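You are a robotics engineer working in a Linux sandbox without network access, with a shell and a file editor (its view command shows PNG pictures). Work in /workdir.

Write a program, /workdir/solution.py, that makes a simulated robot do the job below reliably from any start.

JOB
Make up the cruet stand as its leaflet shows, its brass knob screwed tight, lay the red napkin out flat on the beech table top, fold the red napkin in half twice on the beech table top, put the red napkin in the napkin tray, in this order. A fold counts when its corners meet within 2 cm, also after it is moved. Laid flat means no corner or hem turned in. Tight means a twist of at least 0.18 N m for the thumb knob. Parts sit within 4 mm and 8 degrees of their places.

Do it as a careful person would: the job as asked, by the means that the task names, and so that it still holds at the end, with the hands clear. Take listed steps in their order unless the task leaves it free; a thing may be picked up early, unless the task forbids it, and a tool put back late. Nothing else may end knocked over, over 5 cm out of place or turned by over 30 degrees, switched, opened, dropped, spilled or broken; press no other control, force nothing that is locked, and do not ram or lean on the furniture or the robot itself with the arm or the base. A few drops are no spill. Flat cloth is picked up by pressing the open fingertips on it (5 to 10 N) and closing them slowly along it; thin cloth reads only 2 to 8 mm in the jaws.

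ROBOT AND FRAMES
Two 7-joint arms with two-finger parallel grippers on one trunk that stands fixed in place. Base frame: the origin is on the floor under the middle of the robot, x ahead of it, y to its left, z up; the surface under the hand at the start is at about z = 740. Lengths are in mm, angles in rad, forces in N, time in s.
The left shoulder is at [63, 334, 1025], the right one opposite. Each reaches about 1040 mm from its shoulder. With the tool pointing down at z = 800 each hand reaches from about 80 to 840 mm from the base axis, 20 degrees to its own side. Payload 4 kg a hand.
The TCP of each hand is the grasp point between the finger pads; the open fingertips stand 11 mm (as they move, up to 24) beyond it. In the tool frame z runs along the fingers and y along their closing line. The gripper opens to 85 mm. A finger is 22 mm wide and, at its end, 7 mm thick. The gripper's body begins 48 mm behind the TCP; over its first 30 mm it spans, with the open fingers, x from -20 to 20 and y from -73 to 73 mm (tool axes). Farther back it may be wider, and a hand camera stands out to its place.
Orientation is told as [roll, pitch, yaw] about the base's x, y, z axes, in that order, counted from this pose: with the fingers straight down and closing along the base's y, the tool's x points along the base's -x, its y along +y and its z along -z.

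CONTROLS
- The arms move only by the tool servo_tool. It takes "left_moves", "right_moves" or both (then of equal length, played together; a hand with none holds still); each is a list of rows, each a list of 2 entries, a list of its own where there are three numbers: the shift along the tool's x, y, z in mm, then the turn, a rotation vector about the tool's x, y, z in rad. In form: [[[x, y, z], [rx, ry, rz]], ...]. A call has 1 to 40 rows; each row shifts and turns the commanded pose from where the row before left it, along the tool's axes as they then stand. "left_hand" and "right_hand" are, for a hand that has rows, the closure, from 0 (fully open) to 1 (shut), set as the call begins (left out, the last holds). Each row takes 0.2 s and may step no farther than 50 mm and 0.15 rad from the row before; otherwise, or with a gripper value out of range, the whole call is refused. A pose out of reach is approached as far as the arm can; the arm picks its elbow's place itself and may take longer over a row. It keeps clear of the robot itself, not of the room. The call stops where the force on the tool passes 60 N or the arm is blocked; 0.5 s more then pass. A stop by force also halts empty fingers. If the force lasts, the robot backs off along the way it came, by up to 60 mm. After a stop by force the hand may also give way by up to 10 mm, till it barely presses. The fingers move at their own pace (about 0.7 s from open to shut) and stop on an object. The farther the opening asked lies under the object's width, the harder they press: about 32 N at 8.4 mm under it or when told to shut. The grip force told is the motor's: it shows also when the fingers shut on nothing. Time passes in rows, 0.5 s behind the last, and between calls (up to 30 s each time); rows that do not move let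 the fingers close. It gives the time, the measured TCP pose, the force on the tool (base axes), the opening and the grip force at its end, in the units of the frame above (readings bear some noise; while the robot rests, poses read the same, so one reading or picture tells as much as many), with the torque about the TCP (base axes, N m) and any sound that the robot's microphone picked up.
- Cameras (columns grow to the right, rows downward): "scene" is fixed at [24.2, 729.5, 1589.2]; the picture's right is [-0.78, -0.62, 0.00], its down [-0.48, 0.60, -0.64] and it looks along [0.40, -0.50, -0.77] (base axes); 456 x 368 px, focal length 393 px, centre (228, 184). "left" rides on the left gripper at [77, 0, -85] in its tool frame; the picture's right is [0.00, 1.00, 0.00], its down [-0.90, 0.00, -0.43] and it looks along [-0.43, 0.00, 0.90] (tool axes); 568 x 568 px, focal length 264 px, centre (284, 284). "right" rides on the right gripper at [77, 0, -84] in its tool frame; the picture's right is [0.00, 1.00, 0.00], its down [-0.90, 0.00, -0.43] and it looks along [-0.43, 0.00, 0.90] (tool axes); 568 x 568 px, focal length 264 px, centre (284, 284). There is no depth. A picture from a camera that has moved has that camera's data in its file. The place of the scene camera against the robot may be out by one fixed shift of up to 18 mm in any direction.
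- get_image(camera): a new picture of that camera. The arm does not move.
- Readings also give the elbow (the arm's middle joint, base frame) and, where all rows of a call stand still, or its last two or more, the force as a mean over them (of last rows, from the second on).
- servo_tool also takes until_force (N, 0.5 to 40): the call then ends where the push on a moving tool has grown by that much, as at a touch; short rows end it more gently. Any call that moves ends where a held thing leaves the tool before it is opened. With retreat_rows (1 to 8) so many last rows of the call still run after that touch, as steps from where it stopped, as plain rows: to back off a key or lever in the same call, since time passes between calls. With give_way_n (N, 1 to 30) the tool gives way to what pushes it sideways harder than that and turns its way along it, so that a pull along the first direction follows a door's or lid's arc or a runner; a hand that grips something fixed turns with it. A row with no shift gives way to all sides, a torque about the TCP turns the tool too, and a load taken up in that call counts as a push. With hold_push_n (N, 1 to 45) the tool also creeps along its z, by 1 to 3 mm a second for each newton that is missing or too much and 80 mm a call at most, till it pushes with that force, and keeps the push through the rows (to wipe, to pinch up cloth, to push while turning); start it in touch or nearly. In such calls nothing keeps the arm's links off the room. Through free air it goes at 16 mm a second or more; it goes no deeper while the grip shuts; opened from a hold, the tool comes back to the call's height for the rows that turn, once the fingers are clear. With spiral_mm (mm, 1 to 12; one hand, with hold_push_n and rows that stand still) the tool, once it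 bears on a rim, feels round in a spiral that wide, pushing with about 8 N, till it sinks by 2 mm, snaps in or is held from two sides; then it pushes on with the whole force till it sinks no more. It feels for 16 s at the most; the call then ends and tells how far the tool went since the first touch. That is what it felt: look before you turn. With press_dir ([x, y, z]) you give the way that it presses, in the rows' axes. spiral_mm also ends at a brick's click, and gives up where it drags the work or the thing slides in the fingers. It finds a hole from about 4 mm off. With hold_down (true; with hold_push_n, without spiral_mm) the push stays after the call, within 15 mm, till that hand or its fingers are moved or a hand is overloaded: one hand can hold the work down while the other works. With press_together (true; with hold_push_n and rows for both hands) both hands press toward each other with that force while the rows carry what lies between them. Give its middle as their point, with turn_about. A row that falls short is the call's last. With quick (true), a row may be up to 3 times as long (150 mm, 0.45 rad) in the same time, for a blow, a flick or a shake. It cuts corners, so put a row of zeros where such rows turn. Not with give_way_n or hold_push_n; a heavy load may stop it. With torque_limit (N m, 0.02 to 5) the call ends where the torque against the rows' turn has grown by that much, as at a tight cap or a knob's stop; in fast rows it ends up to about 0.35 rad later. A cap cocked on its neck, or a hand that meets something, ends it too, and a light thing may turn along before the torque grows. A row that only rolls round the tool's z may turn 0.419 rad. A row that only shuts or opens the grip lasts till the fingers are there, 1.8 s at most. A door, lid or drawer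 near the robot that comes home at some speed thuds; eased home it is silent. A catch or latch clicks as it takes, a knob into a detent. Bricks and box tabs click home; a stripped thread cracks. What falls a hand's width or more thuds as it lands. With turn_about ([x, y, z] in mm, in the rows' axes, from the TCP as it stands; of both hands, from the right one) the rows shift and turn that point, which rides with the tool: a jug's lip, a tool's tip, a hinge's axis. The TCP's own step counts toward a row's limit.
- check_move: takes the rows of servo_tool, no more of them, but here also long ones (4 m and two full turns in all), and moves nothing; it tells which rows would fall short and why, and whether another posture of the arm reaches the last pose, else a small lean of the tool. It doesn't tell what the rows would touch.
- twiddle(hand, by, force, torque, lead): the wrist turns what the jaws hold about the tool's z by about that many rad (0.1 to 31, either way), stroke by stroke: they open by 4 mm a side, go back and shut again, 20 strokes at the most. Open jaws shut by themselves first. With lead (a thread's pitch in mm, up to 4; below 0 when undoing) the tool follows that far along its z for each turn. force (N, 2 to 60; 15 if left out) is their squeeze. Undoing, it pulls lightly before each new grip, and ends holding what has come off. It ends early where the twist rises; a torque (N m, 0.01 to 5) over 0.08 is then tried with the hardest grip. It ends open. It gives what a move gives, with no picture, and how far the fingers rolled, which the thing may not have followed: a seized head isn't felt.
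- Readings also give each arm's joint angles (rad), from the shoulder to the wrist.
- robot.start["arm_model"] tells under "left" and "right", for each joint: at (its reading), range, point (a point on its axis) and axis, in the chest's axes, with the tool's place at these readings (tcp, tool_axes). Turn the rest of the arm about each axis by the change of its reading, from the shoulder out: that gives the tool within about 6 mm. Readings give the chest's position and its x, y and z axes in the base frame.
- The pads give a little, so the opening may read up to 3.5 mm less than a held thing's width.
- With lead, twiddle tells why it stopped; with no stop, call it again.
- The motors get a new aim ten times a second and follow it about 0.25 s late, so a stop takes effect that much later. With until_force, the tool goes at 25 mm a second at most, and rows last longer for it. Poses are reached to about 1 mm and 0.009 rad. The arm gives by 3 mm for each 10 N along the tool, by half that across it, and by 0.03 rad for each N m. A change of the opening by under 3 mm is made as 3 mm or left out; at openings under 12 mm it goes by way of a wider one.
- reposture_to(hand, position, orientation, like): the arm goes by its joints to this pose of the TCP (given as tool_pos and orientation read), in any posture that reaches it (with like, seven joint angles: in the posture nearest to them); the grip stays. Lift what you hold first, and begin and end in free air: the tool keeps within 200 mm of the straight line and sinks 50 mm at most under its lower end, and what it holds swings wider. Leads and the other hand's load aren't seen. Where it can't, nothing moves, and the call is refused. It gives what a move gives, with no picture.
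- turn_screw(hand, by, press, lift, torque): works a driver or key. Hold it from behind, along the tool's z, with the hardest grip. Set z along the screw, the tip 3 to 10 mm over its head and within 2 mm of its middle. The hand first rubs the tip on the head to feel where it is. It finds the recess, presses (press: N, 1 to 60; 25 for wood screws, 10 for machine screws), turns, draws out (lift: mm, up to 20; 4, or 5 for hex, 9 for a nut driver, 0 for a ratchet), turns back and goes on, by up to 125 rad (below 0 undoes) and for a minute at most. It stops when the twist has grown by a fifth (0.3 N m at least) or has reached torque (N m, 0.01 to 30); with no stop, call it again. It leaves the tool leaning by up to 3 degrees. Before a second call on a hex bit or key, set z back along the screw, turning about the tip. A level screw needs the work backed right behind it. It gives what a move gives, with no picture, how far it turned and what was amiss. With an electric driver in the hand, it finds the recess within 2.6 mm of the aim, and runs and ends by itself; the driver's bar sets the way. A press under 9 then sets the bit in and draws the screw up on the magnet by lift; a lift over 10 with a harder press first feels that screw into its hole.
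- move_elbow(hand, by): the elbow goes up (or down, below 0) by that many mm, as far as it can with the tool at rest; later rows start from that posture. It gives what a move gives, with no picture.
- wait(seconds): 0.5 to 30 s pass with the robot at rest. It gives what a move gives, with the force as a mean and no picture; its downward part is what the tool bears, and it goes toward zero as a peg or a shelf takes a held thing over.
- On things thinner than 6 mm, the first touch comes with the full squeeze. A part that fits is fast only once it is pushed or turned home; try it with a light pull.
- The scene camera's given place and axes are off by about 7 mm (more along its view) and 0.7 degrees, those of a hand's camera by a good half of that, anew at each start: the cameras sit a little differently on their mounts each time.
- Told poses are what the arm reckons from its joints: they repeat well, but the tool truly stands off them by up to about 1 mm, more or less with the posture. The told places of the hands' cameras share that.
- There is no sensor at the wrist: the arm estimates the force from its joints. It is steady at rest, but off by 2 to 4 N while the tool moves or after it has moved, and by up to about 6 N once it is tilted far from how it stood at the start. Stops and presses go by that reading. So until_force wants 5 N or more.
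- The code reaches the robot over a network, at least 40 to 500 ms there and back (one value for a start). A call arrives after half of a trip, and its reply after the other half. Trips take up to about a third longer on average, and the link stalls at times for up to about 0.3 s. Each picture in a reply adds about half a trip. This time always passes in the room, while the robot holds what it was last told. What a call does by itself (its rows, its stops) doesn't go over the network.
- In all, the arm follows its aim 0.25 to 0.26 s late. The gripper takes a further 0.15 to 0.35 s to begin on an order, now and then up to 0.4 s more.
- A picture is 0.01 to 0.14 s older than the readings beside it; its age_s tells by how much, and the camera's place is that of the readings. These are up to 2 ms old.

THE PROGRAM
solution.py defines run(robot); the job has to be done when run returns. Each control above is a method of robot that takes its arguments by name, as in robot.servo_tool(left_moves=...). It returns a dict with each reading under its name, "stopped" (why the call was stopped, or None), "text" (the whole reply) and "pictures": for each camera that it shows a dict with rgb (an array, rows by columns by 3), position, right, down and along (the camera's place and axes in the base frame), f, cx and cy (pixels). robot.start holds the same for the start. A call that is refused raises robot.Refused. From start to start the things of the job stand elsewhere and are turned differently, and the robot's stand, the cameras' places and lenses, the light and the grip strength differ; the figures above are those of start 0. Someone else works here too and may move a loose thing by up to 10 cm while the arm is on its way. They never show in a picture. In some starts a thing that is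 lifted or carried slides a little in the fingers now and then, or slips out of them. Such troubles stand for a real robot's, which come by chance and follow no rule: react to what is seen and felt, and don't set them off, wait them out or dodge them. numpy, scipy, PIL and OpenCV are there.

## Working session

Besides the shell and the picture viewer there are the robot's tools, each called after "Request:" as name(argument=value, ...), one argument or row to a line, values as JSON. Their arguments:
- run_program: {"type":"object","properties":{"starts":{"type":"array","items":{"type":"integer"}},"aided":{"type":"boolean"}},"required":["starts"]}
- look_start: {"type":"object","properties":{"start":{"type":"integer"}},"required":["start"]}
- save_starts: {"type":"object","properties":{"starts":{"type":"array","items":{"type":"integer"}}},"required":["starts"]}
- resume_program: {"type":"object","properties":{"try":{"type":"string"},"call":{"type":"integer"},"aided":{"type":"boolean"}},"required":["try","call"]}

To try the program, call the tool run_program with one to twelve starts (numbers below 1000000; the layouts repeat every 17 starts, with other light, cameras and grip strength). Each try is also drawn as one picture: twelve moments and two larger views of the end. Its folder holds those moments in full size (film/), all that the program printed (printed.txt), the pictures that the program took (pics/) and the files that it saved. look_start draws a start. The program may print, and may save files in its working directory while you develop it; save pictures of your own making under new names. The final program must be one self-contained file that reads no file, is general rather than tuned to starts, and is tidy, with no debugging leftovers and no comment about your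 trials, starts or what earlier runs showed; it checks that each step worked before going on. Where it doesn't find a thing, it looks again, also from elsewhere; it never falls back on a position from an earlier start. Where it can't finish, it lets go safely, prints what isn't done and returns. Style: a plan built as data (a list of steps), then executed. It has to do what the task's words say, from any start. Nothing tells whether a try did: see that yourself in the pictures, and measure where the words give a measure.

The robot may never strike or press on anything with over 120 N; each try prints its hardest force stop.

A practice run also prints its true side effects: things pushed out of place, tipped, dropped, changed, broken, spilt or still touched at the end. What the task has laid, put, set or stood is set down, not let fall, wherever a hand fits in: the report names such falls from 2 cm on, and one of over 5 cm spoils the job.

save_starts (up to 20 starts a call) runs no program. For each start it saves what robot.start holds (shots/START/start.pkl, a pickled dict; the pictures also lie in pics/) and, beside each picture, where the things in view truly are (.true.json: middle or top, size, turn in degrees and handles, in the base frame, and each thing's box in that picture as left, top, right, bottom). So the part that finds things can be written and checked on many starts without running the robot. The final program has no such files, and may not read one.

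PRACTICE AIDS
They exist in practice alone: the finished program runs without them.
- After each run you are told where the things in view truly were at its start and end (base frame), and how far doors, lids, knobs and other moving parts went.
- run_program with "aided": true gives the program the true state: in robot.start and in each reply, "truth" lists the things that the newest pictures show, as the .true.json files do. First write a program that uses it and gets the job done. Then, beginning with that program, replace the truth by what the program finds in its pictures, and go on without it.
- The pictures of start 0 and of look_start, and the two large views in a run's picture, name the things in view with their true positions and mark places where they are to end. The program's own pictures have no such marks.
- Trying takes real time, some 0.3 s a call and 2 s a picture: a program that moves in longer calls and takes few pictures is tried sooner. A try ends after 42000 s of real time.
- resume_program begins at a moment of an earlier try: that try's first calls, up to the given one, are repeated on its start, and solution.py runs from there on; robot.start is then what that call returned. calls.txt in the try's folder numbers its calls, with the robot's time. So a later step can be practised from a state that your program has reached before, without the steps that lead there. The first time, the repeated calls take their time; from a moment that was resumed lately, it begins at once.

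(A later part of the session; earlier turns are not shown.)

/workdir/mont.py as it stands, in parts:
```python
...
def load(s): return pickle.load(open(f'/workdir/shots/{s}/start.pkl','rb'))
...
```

```bash
cd /workdir && cat src/z_dev.py; cat exp/dv2.py; grep -n -B6 -A3 "cannot reach" runs/182_start158/log.txt | cut -c1-260 | head -24
```

```text
# ---- development aids
import time as _time, json as _json, pickle as _pickle, os as _os
_call=Body.call
_n=[0]
def log(*a):
    with open('log.txt','a') as f: _print(*a,file=f)
import builtins as _b
_print=_b.print
def _logged(self,control,**a):
    t=_time.time(); r=_call(self,control,**a); _n[0]+=1
    hs=[h for h in HANDS if h+'_moves' in a or a.get('hand')==h]
    if control=='get_image':
        if SAVE_PICS:
            c=dict(r['pictures'][a['camera']]); c['png']=cv2.imencode('.jpg',c.pop('rgb'),[cv2.IMWRITE_JPEG_QUALITY,93,cv2.IMWRITE_JPEG_SAMPLING_FACTOR,cv2.IMWRITE_JPEG_SAMPLING_FACTOR_444])[1]
            with open('data.pkl','ab') as f: _pickle.dump(dict(n=_n[0],cam=a['camera'],pic=c,truth=r.get('truth'),tag=TAG[0],now={k:v for k,v in self.now.items() if k.startswith(('left_','right_'))}),f)
        n=[t for t in (r.get('truth') or []) if t['name']=='red napkin']
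        if DEV_LOG: log(f'#{_n[0]}   pic',a['camera'],*([n[0].get('own_corners'),n[0].get('lies_open')] if n else []))
        return r
    extra={k:str(v)[:150] for k,v in r.items() if not k.startswith(('left_','right_','chest','left joints','right joints','stopped')) and k not in('text','truth','pictures','time_s')}
    if DEV_LOG and 'time_s' in r: log(f"#{_n[0]} {r['time_s']} {control[:5]}",*[f"{h[0].upper()}{len(a.get(h+'_moves',[]))} {np.round(r[h+'_tool_pos'],1).tolist()} {np.round(r[h+'_orientation'],2).tolist()} q{np.round(r[h+'_joint angles'][3:],1).tolist()} F{np.round(r[h+'_wrist_force']).astype(int).tolist()} w{r[h+'_grip_width']} g{r[h+'_grip_force']}" for h in hs],(r['stopped'] or '')[:75],f'[{_time.time()-t:.0f}s]',extra or '')
    return r
DEV_LOG=True
SAVE_PICS=True
TAG=['']
Body.call=_logged
_init=Body.__init__
def _init2(self,robot):
    if 'arm_model' not in robot.start:
        robot.start['arm_model']=_pickle.load(open('/workdir/shots/0/start.pkl','rb'))['arm_model']
    if 'left_tool_pos' not in robot.start: robot.start.update(robot.wait(seconds=0.5))
    _init(self,robot)
Body.__init__=_init2
def thing(b,name):
    for t in b.now.get('truth') or []:
        if t['name']==name and 'centre' in t: return t
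def pic(b,c): return b.call('get_image',camera=c)['pictures'][c]
def DEV(*a): pass
# dev hooks for the integrated program
VERB=[1]
KN2={}
def nap(b):
    t=thing(b,'red napkin')
    if t: KN2['n']=t
    return KN2.get('n')
def corners(b): return np.array(nap(b)['own_corners'])
_s=[0]
def save(im,name):
    _s[0]+=1; cv2.imwrite(f's{_s[0]:02d}_{name}.png',im[:,:,::-1])
def snap(b,name,cam='scene',c=(520,60)):
    p=pic(b,cam); im=p['rgb']
    if cam=='scene':
        v=at(c,830)-p['position']; u=int(p['cx']+p['f']*(v@p['right'])/(v@p['along'])); w=int(p['cy']+p['f']*(v@p['down'])/(v@p['along']))
        im=cv2.resize(cv2.copyMakeBorder(im,130,130,130,130,0)[w:w+260,u:u+260],(520,520),interpolation=cv2.INTER_CUBIC)
    save(im,name)
_vinit=View.__init__
def _v2(self,picture,*a): _vinit(self,picture,*a); self.rgb=np.ascontiguousarray(picture['rgb'])
View.__init__=_v2
def spread(C): return int(max(np.linalg.norm(p-q) for p in C for q in C))
def brief(C):
    I=lambda v:np.round(v).astype(int).tolist()
    if spread(C)<75:
        o=np.argsort(C[:,2]); H=C*[1,1,0]
        return 'order',''.join(map(str,o)),I(C[o[0]]),I(C[o[1:]]-C[o[0]]),'SPREAD',spread(C),spread(H)
    for a,b,c,d in ((0,1,3,2),(0,3,1,2)):
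        if max(np.linalg.norm(C[a]-C[b]),np.linalg.norm(C[c]-C[d]))<75:
            out=[]
            for i,j in sorted(((a,b),(c,d)),key=lambda p:-C[p[0]][1]):
                if C[i][2]>C[j][2]: i,j=j,i
                out+=[f'{i}{j}',I(C[i]),I(C[j]-C[i])]
            return out
    return (I(C),)
def shot(nk,cl,name,marks=(),half=260,c=None):
    b=nk.body; c=nk.spot+[30,0,0] if c is None else c; g=(np.arange(400)-199.5)*half/200
    P=mesh(c[0]-g,c[1]-g,cl.level); im=np.zeros((400,400,3),np.uint8)
    for v in cl.views[::-1]:
        px=v.project(P).astype(np.float32); m=v.sees(P)>0.5
        im[m]=cv2.remap(v.rgb,px[...,0],px[...,1],cv2.INTER_CUBIC)[m]
    uv=lambda k:(int(200+(c[1]-k[1])*200/half),int(200+(c[0]-k[0])*200/half))
    C=corners(b); pk=cl.peaks()
    for i,k in enumerate(C): cv2.circle(im,uv(k),2,(0,255,255),-1); cv2.putText(im,str(i),(uv(k)[0]+4,uv(k)[1]-4),0,.45,(0,255,255),1)
    for k in marks: cv2.drawMarker(im,uv(k),(0,255,0),cv2.MARKER_CROSS,12,2)
    for p in pk: cv2.putText(im,f'{p.likeness*10:.0f}',uv(p.point-18*p.inward),0,.5,(255,255,255),2)
    cv2.putText(im,f"{_os.path.basename(_os.getcwd())[-8:]} #{_n[0]} {nap(b)['lies_open']} a{cl.area/SIDE**2:.2f}",(4,392),0,.55,(0,255,0),2)
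    save(im,name); log(f'>> {name} call',_n[0],'t',b.now['time_s'],'open',nap(b)['lies_open'],'area',round(cl.area/SIDE**2,3),*brief(C))
def keep(nk):
    w,c=nk.place,nk.cruet
    _pickle.dump(dict(eyes={h:(e.mount,e.beech) for h,e in w.eyes.items()},table=dict(w.table.__dict__),stand=(c.stand.middle,c.stand.angle,c.stand.tints),board=c.board,
       boxes=[(x.middle,x.angle) for x in (nk.tray,nk.basket)],spot=nk.spot),open('state.pkl','wb'))
DEVCAMS={}
def DEV(o,tag,level=1,cloth=None,points=None):
    if cloth is not None:
        keep(o); return shot(o,cloth,tag,list((points or {}).values()),*((130,cloth.middle) if cloth.area<0.33*SIDE**2 and tag!='look' else ()))
    if not hasattr(o,'body'): return log('>>  ',tag)
    b=o.body
    if level>VERB[0] and tag not in DEVCAMS: return log('>>  ',tag) if level<3 else None
    for h in DEVCAMS.get(tag,''): snap(b,tag+h,{'l':'left','r':'right','s':'scene'}[h])
    if not DEVCAMS.get(tag): pic(b,'scene')
    C=corners(b); hs=getattr(o,'hands',o)
    log(f'>>   {tag:8s} #{_n[0]}',*brief(C),'tips',[(hs.tips(h).round().astype(int).tolist(),b.width(h)) for h in HANDS])
def resumed(robot,run):
    import glob
    w=Workplace(robot); st=_pickle.load(open(glob.glob(f'/workdir/runs/{run}*/state.pkl')[0],'rb'))
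    for h,(m,be) in st['eyes'].items(): w.eyes[h].mount,w.eyes[h].beech=m,be
    w.table=Table.__new__(Table); w.table.__dict__.update(st['table'])
    c=Cruet(w); c.stand=Stand(*st['stand']); c.board=st['board']; c.fitted=list(SHAPES)
    nk=Napkin(w,c); w.body.heeds_losses=False
    if 'boxes' in st: nk.tray,nk.basket=[Box(k,*a) for k,a in zip((TRAY,BASKET),st['boxes'])]; nk.spot=st['spot']
    return nk,w.body
def oblique(nk,name,p,frm,h='right',dist=150,lean=0.8):
    """view of point p from the side `frm` (bearing)"""
    b=nk.body; R=down(frm,-lean); cam=at(p+dist*heading(frm),TABLE+135); pos=cam-R@np.array([77,0,-85.])
    nk.place.travel(h,pos,down(frm),opening=85); b.go(h,at(pos,pos[2]+30),R); v=nk.place.look(h); u=v.project(at(p,748)).astype(int)
    im=cv2.copyMakeBorder(v.rgb,100,100,100,100,0)[u[1]+20:u[1]+180,u[0]+20:u[0]+180]; save(cv2.resize(im,(400,400),interpolation=cv2.INTER_CUBIC),name)
    b.go(h,at(pos,900),down(frm))
401-#361 874.7 servo L8 [477.6, 203.8, 1098.6] [-0.02, -0.01, -3.14] q[1.4, 0.7, 1.8, -0.9] F[0, -5, 1] w2.0 g31.8 R8 [482.9, -26.3, 1096.9] [0.01, 0.01, 3.14] q[1.0, 0.0, 1.6, -0.6] F[-1, 3, 1] w2.0 g30.9 stopped in row 1 (right hand): the force on the tool c
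402-#362 876.1 servo L8 [478.0, 204.2, 1098.7] [-0.01, -0.01, -3.14] q[1.4, 0.7, 1.8, -0.9] F[-1, -5, -1] w2.0 g31.5 R8 [482.8, -26.1, 1096.8] [0.01, 0.0, 3.14] q[1.0, 0.0, 1.6, -0.6] F[-1, 2, 0] w2.0 g31.5 stopped in row 2 (left hand): the force on the tool c
403-#363   pic scene [[507.0, 262.0, 819.0], [465.0, 206.0, 1058.0], [469.0, -36.0, 1060.0], [496.0, -33.0, 811.0]] 0.18
404->>   taut231  #363 [[507, 262, 819], [465, 206, 1058], [469, -36, 1060], [496, -33, 811]] tips [([478, 204, 1075], 2.0), ([483, -26, 1073], 2.0)]
405-#364 879.9 servo L11 [681.0, 203.4, 1088.3] [0.0, 0.08, 3.14] q[0.5, 1.2, 1.9, -0.5] F[0, -1, -1] w2.0 g32.1 R11 [679.4, -26.7, 1085.4] [-0.09, 0.22, 3.13] q[0.5, 0.0, 1.6, -0.5] F[-3, -2, 2] w2.0 g30.8  [11s] 
406-#365 881.0 servo L2 [681.9, 204.5, 1086.5] [0.0, 0.08, -3.14] q[0.5, 1.3, 2.0, -0.5] F[1, 0, 0] w2.0 g32.0 R2 [679.0, -25.5, 1069.8] [-0.1, 0.2, 3.13] q[0.5, 0.0, 1.6, -0.5] F[0, -1, 0] w2.0 g30.8  [3s] {'left hand out of reach, approached as far as the ar
407:!! FAILED flat 365 the left hand cannot reach [ 683.  201. 1054.]
408-#366 882.3 servo L3 [681.9, 204.5, 1086.7] [0.0, 0.08, -3.14] q[0.5, 1.3, 2.0, -0.5] F[0, 0, 0] w2.0 g31.4 R3 [678.9, -25.5, 1069.7] [-0.1, 0.2, 3.13] q[0.5, 0.0, 1.6, -0.5] F[0, -1, 0] w2.0 g30.9  [5s] 
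409-#367 884.3 servo L6 [568.0, 204.0, 1087.2] [0.0, 0.08, -3.14] q[1.2, 1.0, 1.8, -0.9] F[0, -2, -1] w2.0 g32.0 R6 [564.7, -25.5, 1085.9] [-0.1, 0.2, 3.13] q[1.1, 0.0, 1.3, -0.6] F[2, -3, 0] w2.0 g30.4  [6s] 
410-#368 888.9 servo L19 [356.0, 201.0, 783.3] [0.0, 0.08, -3.14] q[2.4, 1.4, 1.1, -1.8] F[1, 0, -1] w2.0 g31.5 R19 [352.8, -25.3, 783.7] [-0.1, 0.2, 3.13] q[2.1, 0.2, 0.2, -1.0] F[0, -2, 2] w2.0 g30.9  [17s] 
--
497-#444 1027.4 servo L8 [479.4, 212.5, 1099.8] [0.0, 0.0, 3.14] q[1.4, 0.4, 1.6, -0.6] F[-1, -1, -2] w2.0 g31.3 R8 [479.2, -33.1, 1098.9] [-0.0, 0.0, 3.14] q[1.0, 0.0, 1.6, -0.6] F[-1, -2, 1] w0.7 g31.7 stopped in row 2 (right hand): the force on the tool cha
498-#445 1028.7 servo L7 [479.2, 214.0, 1099.7] [0.01, 0.0, 3.14] q[1.4, 0.4, 1.6, -0.6] F[0, -3, 0] w2.0 g31.7 R7 [478.6, -33.9, 1098.7] [-0.01, 0.0, -3.14] q[1.0, 0.0, 1.6, -0.6] F[-1, 1, 1] w0.4 g31.7 stopped in row 2 (right hand): the force on the tool cha
499-#446   pic scene [[503.0, 288.0, 829.0], [468.0, 216.0, 1059.0], [476.0, -43.0, 1042.0], [485.0, -24.0, 796.0]] 0.16
500->>   taut248  #446 [[503, 288, 829], [468, 216, 1059], [476, -43, 1042], [485, -24, 796]] tips [([479, 214, 1076], 2.0), ([479, -34, 1075], 0.4)]
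501-#447 1033.2 servo L11 [681.9, 212.4, 1086.8] [0.01, 0.08, -3.14] q[0.5, 0.9, 1.9, -0.4] F[-2, -2, -1] w2.0 g31.9 R11 [677.8, -35.3, 1087.7] [-0.1, 0.21, 3.12] q[0.5, 0.0, 1.6, -0.5] F[0, 0, -1] w0.4 g31.7  [15s] 
502-#448 1034.7 servo L2 [682.3, 213.5, 1067.9] [-0.0, 0.04, -3.13] q[0.5, 1.3, 2.0, -0.5] F[-1, -1, -1] w2.0 g31.9 R2 [679.5, -32.8, 1053.2] [-0.09, 0.18, 3.13] q[0.6, 0.0, 1.5, -0.5] F[-2, 0, 2] w0.4 g31.9  [6s] {'left hand out of reach, approached as far as
503:!! FAILED flat 448 the left hand cannot reach [ 683.  210. 1054.]
504-#449 1036.0 servo L3 [682.3, 213.4, 1067.9] [-0.0, 0.04, -3.13] q[0.5, 1.3, 2.0, -0.5] F[-1, -1, 0] w2.0 g31.4 R3 [679.3, -32.7, 1052.9] [-0.09, 0.18, 3.13] q[0.6, 0.0, 1.5, -0.5] F[-2, 0, 2] w0.4 g32.4  [4s] 
505-#450 1038.0 servo L6 [568.9, 212.0, 1068.0] [0.0, 0.04, -3.13] q[1.2, 1.0, 1.8, -0.9] F[0, -1, -1] w2.0 g31.7 R6 [565.9, -34.8, 1067.3] [-0.09, 0.18, 3.13] q[1.1, 0.0, 1.3, -0.6] F[0, -1, 0] w0.4 g31.6  [8s] 
506-#451 1043.1 servo L18 [357.5, 211.1, 784.7] [0.0, 0.04, -3.13] q[2.3, 1.4, 1.1, -1.8] F[-3, 0, 1] w2.0 g31.6 R18 [356.5, -33.9, 782.3] [-0.09, 0.18, 3.13] q[2.1, 0.2, 0.2, -1.0] F[0, -2, 1] w0.4 g32.1  [20s] 
--
538-#478 1096.1 servo L9 [480.2, 204.1, 1098.2] [0.0, -0.0, -3.14] q[1.4, 0.5, 1.6, -0.7] F[-1, -3, -3] w2.0 g32.1 R9 [481.3, -25.5, 1097.7] [0.0, 0.0, 3.14] q[1.0, -0.0, 1.6, -0.6] F[-2, 0, 2] w2.0 g31.9 stopped in row 2 (right hand): the force on the tool ch
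539-#479 1097.4 servo L8 [480.2, 204.7, 1097.4] [0.0, -0.0, 3.14] q[1.4, 0.5, 1.6, -0.7] F[0, -4, -1] w2.0 g31.6 R8 [481.1, -25.8, 1097.4] [-0.0, 0.0, 3.14] q[1.0, -0.0, 1.6, -0.6] F[-1, 1, -1] w2.0 g31.9 stopped in row 2 (left hand): the force on the tool cha
```

```bash
cd /workdir && grep -h -o "{'left hand out of reach.*\|{'right hand out of reach.*" runs/182_*/log.txt | cut -c1-260 | sort | uniq -c; python3 - <<'E'
import pickle,numpy as np
m=pickle.load(open('/workdir/shots/0/start.pkl','rb'))['arm_model']
for h in m:
    print(h); 
    for k,v in m[h].items(): print(' ',k,np.round(v,2).tolist())
E
grep -h "elbow" runs/18[02]_*/log.txt | cut -c1-200
```

```text
      1 {'left hand out of reach, approached as far as the arm can': 'row 1 (row 1: joint 1 at its end (1 is at the shoulder); short by 10.0 mm and 0.017 rad)', 'stops so far': '1'}
      1 {'left hand out of reach, approached as far as the arm can': 'row 1 (row 1: joint 1 at its end (1 is at the shoulder); short by 10.0 mm and 0.017 rad)'}
      1 {'left hand out of reach, approached as far as the arm can': 'row 1 (row 1: joint 1 at its end (1 is at the shoulder); short by 12.0 mm and 0.035 rad)'}
      1 {'left hand out of reach, approached as far as the arm can': 'row 1 (row 1: joint 1 at its end (1 is at the shoulder); short by 14.0 mm and 0.017 rad)'}
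      1 {'left hand out of reach, approached as far as the arm can': 'row 1 (row 1: joint 1 at its end (1 is at the shoulder); short by 14.0 mm and 0.035 rad)'}
      1 {'left hand out of reach, approached as far as the arm can': 'row 1 (row 1: joint 1 at its end (1 is at the shoulder); short by 6.0 mm and 0.017 rad)'}
      1 {'left hand out of reach, approached as far as the arm can': 'row 1 (row 1: joint 1 at its end (1 is at the shoulder); short by 8.0 mm and 0.0 rad)', 'stops so far': '1'}
      1 {'left hand out of reach, approached as far as the arm can': 'row 1', 'stops so far': '1'}
      6 {'left hand out of reach, approached as far as the arm can': 'row 1'}
      1 {'left hand out of reach, approached as far as the arm can': 'row 11 (row 11: joint 1 at its end (1 is at the shoulder); short by 16.0 mm and 0.052 rad)'}
      1 {'left hand out of reach, approached as far as the arm can': 'row 11 (row 11: joint 1 at its end (1 is at the shoulder); short by 20.0 mm and 0.052 rad)'}
      1 {'left hand out of reach, approached as far as the arm can': 'row 11 (row 11: joint 1 at its end (1 is at the shoulder); short by 9.0 mm and 0.0 rad)'}
      1 {'left hand out of reach, approached as far as the arm can': 'row 12 (row 12: joint 1 at its end (1 is at the shoulder); short by 17.0 mm and 0.07 rad)'}
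      1 {'left hand out of reach, approached as far as the arm can': 'row 2 (row 2: joint 1 at its end (1 is at the shoulder); short by 14.0 mm and 0.035 rad)'}
      1 {'left hand out of reach, approached as far as the arm can': 'row 2 (row 2: joint 1 at its end (1 is at the shoulder); short by 20.0 mm and 0.0 rad)'}
      1 {'left hand out of reach, approached as far as the arm can': 'row 2 (row 2: joint 1 at its end (1 is at the shoulder); short by 5.0 mm and 0.017 rad)'}
      1 {'left hand out of reach, approached as far as the arm can': 'row 28 (row 28: joint 1 at its end (1 is at the shoulder); short by 16.0 mm and 0.14 rad)'}
      1 {'left hand out of reach, approached as far as the arm can': 'row 29 (row 29: joint 1 at its end (1 is at the shoulder); short by 4.0 mm and 0.14 rad)'}
      1 {'left hand out of reach, approached as far as the arm can': 'row 4 (row 4: joint 1 at its end (1 is at the shoulder); short by 18.0 mm and 0.035 rad)'}
      1 {'left hand out of reach, approached as far as the arm can': 'row 5 (row 5: joint 1 at its end (1 is at the shoulder); short by 10.0 mm and 0.017 rad)', 'stops so far': '1'}
      1 {'left hand out of reach, approached as far as the arm can': 'row 8 (row 8: joint 1 at its end (1 is at the shoulder); short by 10.0 mm and 0.0 rad)'}
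      1 {'left hand out of reach, approached as far as the arm can': 'row 9 (row 9: joint 1 at its end (1 is at the shoulder); short by 4.0 mm and 0.0 rad)'}
      5 {'right hand out of reach, approached as far as the arm can': 'row 1 (row 1: joint 4 at its end (1 is at the shoulder); short by 3.0 mm and 0.017 rad)'}
      1 {'right hand out of reach, approached as far as the arm can': 'row 1 (row 1: joint 4 at its end (1 is at the shoulder); short by 5.0 mm and 0.017 rad)'}
      1 {'right hand out of reach, approached as far as the arm can': 'row 1 (row 1: joint 6, 7 at its end (1 is at the shoulder); short by 15.0 mm and 0.0 rad)'}
      1 {'right hand out of reach, approached as far as the arm can': 'row 1 (row 1: the arm would meet the other arm; short by 4.0 mm and 0.0 rad)'}
      5 {'right hand out of reach, approached as far as the arm can': 'row 1'}
      1 {'right hand out of reach, approached as far as the arm can': 'row 18 (row 18: joint 6, 7 at its end (1 is at the shoulder); short by 11.0 mm and 0.0 rad)'}
      1 {'right hand out of reach, approached as far as the arm can': 'row 3 (row 3: joint 1 at its end (1 is at the shoulder); short by 45.0 mm and 0.052 rad)'}
      1 {'right hand out of reach, approached as far as the arm can': 'row 3 (row 3: joint 4 at its end (1 is at the shoulder); short by 9.0 mm and 0.035 rad)'}
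left
  at [0.59, 0.45, 1.12, 1.35, -0.4, 1.58, -2.65]
  range [[-3.05, 3.05], [-2.2, 2.2], [-3.05, 3.05], [0.03, 2.53], [-3.05, 3.05], [-2.04, 2.04], [-3.05, 3.05]]
  point [[60.0, 330.0, -128.4], [63.0, 334.5, 0.0], [142.4, 289.1, 189.6], [221.1, 233.3, 376.6], [408.0, 325.7, 376.2], [501.7, 375.2, 377.3], [502.1, 375.1, 209.8]]
  axis [[0.0, 0.0, -1.0], [0.56, 0.83, 0.0], [0.36, -0.24, 0.9], [-0.43, 0.81, 0.39], [0.88, 0.47, 0.01], [-0.47, 0.88, -0.0], [0.0, 0.0, -1.0]]
>>   elbow [289.1, 555.1, 1297.1] [-0.759  0.869 -0.199  2.424 -1.157  0.768  1.655]
>>   elbow [350.1, -279.1, 1325.0] [ 0.192  0.773  0.175  2.445 -1.63   0.991  1.653]
>>   elbow [287.8, 556.0, 1297.2] [-0.763  0.871 -0.187  2.409 -1.126  0.784  1.635]
>>   elbow [351.9, -289.9, 1326.1] [ 0.155  0.773  0.096  2.442 -1.658  0.942  1.648]
>>   elbow [215.1, 607.0, 1301.0] [-1.042  0.857 -0.11   2.381 -0.586  0.846  1.546]
>>   elbow [241.0, -98.1, 1324.9] [ 0.927  0.773  0.112  2.454 -2.321  0.984  1.581]
>>   elbow [239.8, 599.0, 1293.0] [-0.965  0.883 -0.267  2.393 -0.794  0.742  1.494]
>>   elbow [307.1, -172.0, 1326.0] [ 0.588  0.773 -0.003  2.457 -2.173  0.913  1.662]
>>   elbow [296.0, 546.0, 1297.9] [-0.726  0.866 -0.14   2.428 -1.166  0.808  1.677]
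>>   elbow [279.1, 566.8, 1295.2] [-0.808  0.876 -0.248  2.417 -1.105  0.738  1.604]
>>   elbow [312.0, 532.9, 1294.1] [-0.661  0.881 -0.267  2.372 -1.319  0.747  1.614]
>>   elbow [353.1, -329.9, 1327.1] [ 0.017  0.768  0.105  2.335 -1.529  0.942  1.518]
>>   elbow [185.9, 621.0, 1301.9] [-1.147  0.855 -0.106  2.379 -0.585  0.85   1.541]
>>   elbow [262.1, -117.0, 1326.0] [ 0.831  0.773 -0.031  2.463 -2.438  0.927  1.669]
>>   elbow [263.9, 579.0, 1294.9] [-0.867  0.876 -0.223  2.423 -1.096  0.75   1.621]
>>   elbow [316.1, 515.1, 1302.0] [-0.609  0.85   0.007  2.421 -1.192  0.918  1.712]
>>   elbow [355.1, -316.2, 1325.1] [ 0.065  0.775  0.241  2.466 -1.527  1.025  1.688]
>>   elbow [249.0, 589.1, 1297.0] [-0.922  0.869 -0.208  2.381 -0.806  0.789  1.518]
>>   elbow [310.0, -179.8, 1329.0] [ 0.559  0.766 -0.077  2.443 -2.21   0.86   1.684]
>>   elbow [340.2, 475.9, 1303.2] [-0.464  0.848 -0.017  2.377 -1.372  0.937  1.663]
>>   elbow [357.1, -341.1, 1322.0] [-0.017  0.782  0.253  2.457 -1.623  1.049  1.667]
>>   elbow [252.0, 583.9, 1299.9] [-0.908  0.86  -0.176  2.384 -0.819  0.803  1.539]
>>   elbow [302.1, -164.2, 1325.9] [ 0.618  0.773  0.016  2.454 -2.183  0.927  1.658]
>>   elbow [273.9, 564.9, 1300.0] [-0.817  0.859 -0.042  2.388 -0.881  0.883  1.644]
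>>   elbow [309.1, -176.9, 1328.0] [ 0.569  0.768 -0.019  2.443 -2.107  0.892  1.655]
>>   elbow [182.1, 626.0, 1297.9] [ 1.904 -0.866  2.953  2.379 -0.447  0.817  1.464]
>>   elbow [177.8, 629.0, 1297.1] [ 1.892 -0.871  2.941  2.388 -0.436  0.808  1.457]
>>   elbow [316.0, 522.0, 1297.7] [-0.625  0.867 -0.239  2.381 -1.347  0.768  1.627]
>>   elbow [354.1, -315.0, 1324.9] [ 0.07   0.773  0.19   2.304 -1.459  1.005  1.491]
>>   elbow [296.1, 546.2, 1299.1] [-0.724  0.864 -0.119  2.409 -1.136  0.834  1.665]
>>   elbow [356.1, -311.9, 1323.2] [ 0.079  0.778  0.225  2.466 -1.553  1.021  1.689]
>>   elbow [208.9, 610.1, 1301.1] [-1.065  0.853 -0.056  2.365 -0.604  0.883  1.585]
>>   elbow [260.1, -115.8, 1327.0] [ 0.838  0.771 -0.014  2.452 -2.372  0.92   1.656]
>>   elbow [237.0, 609.2, 1286.1] [ 2.084 -0.906  2.78   2.424 -0.906  0.653  1.496]Traceback (most recent call last):
  File "<stdin>", line 5, in <module>
    return _wrapfunc(a, 'round', decimals=decimals, out=out)
    return _wrapit(obj, method, *args, **kwds)
    result = getattr(arr, method)(*args, **kwds)
numpy._core._exceptions._UFuncOutputCastingError: Cannot cast ufunc 'multiply' output from dtype('float64') to dtype('bool') with casting rule 'same_kind'
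```

```bash
cd /workdir && cat dv.py | head -60; ls runs/182_start157; head -c 1500 runs/182_start157/calls.txt
```

```text
"""offline: exec the sources, load the hand views of a run"""
import glob,pickle,cv2,numpy as np,re
exec(''.join(open(f).read() for f in sorted(glob.glob('/workdir/src/[a-y]_*.py'))))
def records(run):
    with open(glob.glob(f'/workdir/runs/{run}*/data.pkl')[0] if '_' not in run else f'/workdir/runs/{run}/data.pkl','rb') as f:
        while True:
            try: yield pickle.load(f)
            except EOFError: return
def eyes(s):
    E={}
    st=pickle.load(open(f'/workdir/shots/{s}/start.pkl','rb'))
    for h in HANDS:
        E[h]=Eye(); ax=Rotation.from_euler('xyz',st[h+'_orientation']).as_matrix()@TOOL_DOWN
        calibrate(E[h],[View(st['pictures'][h],E[h],(np.array(st[h+'_tool_pos']),ax),85)])
    return E
def view(r,E):
    p=dict(r['pic']); p['rgb']=cv2.imdecode(p['png'],1); h=r['cam']; n=r['now']
    v=View(p,E[h],(np.array(n[h+'_tool_pos']),Rotation.from_euler('xyz',n[h+'_orientation']).as_matrix()@TOOL_DOWN),n[h+'_grip_width']); v.rgb=p['rgb']; v.n=r['n']; v.cam=h
    t=[t for t in r['truth'] or [] if t['name']=='red napkin']; v.C=np.array(t[0]['own_corners']) if t else None; v.open=t[0].get('lies_open') if t else None
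    return v
def views(run,s=0):
    E=eyes(s); return [view(r,E) for r in records(run) if r['cam']!='scene']
def top(v,pts):
    px=v.project(pts).astype(np.float32); return cv2.remap(v.rgb,px[...,0],px[...,1],cv2.INTER_LINEAR)
def up(im): return np.ascontiguousarray(im[::-1,::-1])
def state(s,run='087'):
    st=pickle.load(open(f'/workdir/runs/{run}_start{s}/state.pkl','rb')); E={}
    for h,(m,b) in st['eyes'].items(): E[h]=Eye(); E[h].mount,E[h].beech=m,b
    return E,st
def rsurvey(s):
    E,st=state(s); return [view(r,E) for r in records(f'087_start{s}') if r['tag']=='rsurvey'],st
def selfcal(run,h='left'):
    E={k:Eye() for k in HANDS}; R=[r for r in records(run) if r['cam']==h]
    vs=[view(r,E) for r in R[:7]]; calibrate(E[h],vs[:4]); stand=find_stand(vs[:4]); stand=find_stand(vs[6:7])
    refine_mount(E[h],stand,vs[:4],[v for v in vs if fit_stand([v],stand)[1]>60])
    return {r['n']:view(r,E) for r in R}
def svs(run):
    d=glob.glob(f'/workdir/runs/{run}*')[0]; st=pickle.load(open(d+'/state.pkl','rb')); E={}
    for h,(m,b) in st['eyes'].items(): E[h]=Eye(); E[h].mount,E[h].beech=m,b
    out=[]
    for r in records(d.split('/')[-1]):
        if r['cam']!='scene': v=view(r,E); v.tag=r['tag']; out.append(v)
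    return out,st
def rect(v,c,half=130,n=400,z=743,marks=()):
    g=(np.arange(n)-(n-1)/2)*half*2/n; im=top(v,mesh(c[0]-g,c[1]-g,z)).copy()
    for k in marks: cv2.circle(im,(int(n/2+(c[1]-k[1])*n/2/half),int(n/2+(c[0]-k[0])*n/2/half)),2,(0,255,255),-1)
    cv2.putText(im,f'{v.n}{v.cam[0]}',(3,14),0,.5,(255,255,0),1); return im
def sheet(ims,cols,name='/workdir/v/a.png'):
    ims=list(ims)+[np.zeros_like(ims[0])]*(-len(ims)%cols)
    cv2.imwrite(name,np.vstack([np.hstack(ims[i:i+cols]) for i in range(0,len(ims),cols)])[:,:,::-1])
def dataset(kind,pick=lambda r:True,pat='*',folder='ds2'):
    for f in sorted(glob.glob(f'/workdir/{folder}/{pat}.pkl')):
        st,rs=pickle.load(open(f,'rb')); E={}
        for h,(m,b) in st['eyes'].items(): E[h]=Eye(); E[h].mount,E[h].beech=m,b
        for r in rs:
            if r['kind']==kind and pick(r):
                v=view(r,E); v.run=r['run']; v.tag=r['tag']; v.st=st; yield v
calls.txt
data.pkl
film
film.png
log.txt
pics
printed.txt
s01_look.png
s02_look.png
s03_look.png
s04_look.png
s05_strip.png
s06_jut.png
s07_jut.png
s08_claspedr.png
s09_look.png
s10_look.png
s11_look.png
s12_look.png
s13_strip.png
s14_jut.png
s15_jut.png
s16_claspedr.png
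s17_look.png
s18_look.png
s19_look.png
s20_look.png
s21_look.png
solution.py
state.pkl
1 2.2 s servo_tool
2 10.8 s servo_tool
3 12.3 s servo_tool
4 12.4 s get_image
5 21.0 s servo_tool
6 22.6 s servo_tool
7 22.6 s get_image
8 24.2 s servo_tool
9 24.3 s get_image
10 33.0 s servo_tool
11 34.5 s servo_tool
12 34.6 s get_image
13 37.8 s servo_tool
14 37.8 s get_image
15 44.5 s servo_tool
16 44.5 s get_image
17 48.1 s servo_tool
18 48.2 s get_image
19 55.9 s servo_tool
20 55.9 s get_image
21 58.1 s servo_tool
22 58.1 s get_image
23 59.9 s servo_tool
24 60.0 s get_image
25 62.9 s servo_tool
26 64.2 s servo_tool
27 68.3 s servo_tool
28 69.1 s servo_tool
29 69.1 s get_image
30 70.4 s servo_tool
31 71.7 s servo_tool
32 74.9 s servo_tool
33 76.2 s servo_tool
34 78.2 s servo_tool
35 78.2 s get_image
36 80.1 s servo_tool
37 80.9 s servo_tool
38 81.7 s servo_tool
39 82.4 s servo_tool
40 87.4 s servo_tool
41 95.4 s servo_tool
42 96.5 s servo_tool
43 97.7 s servo_tool
44 99.0 s servo_tool
45 107.5 s servo_tool
46 108.5 s servo_tool
47 108.5 s get_image
48 110.0 s servo_tool
49 110.0 s get_image
50 111.0 s servo_tool
51 111.1 s get_image
52 120.8 s servo_tool
53 122.3 s servo_tool
54 122.4 s get_image
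55 124.6 s servo_tool
56 125.4 s servo_tool
57 125.4 s get_image
58 127.2 s servo_tool
59 127.2 s get_image
60 128.9 s servo_tool
61 131.5 s servo_tool
62 137.8 s servo_tool
63 138.6 s servo_tool
64 139.4 s servo_tool
65 140.2 s servo_tool
66 141.0 s servo_tool
67 141.0 s get_image
68 141.9 s servo_tool
69 142.7 s servo_tool
70 143.4 s servo_tool
71 144.2 s servo_tool
72 146.1 s # Notes (keep up to date)
```

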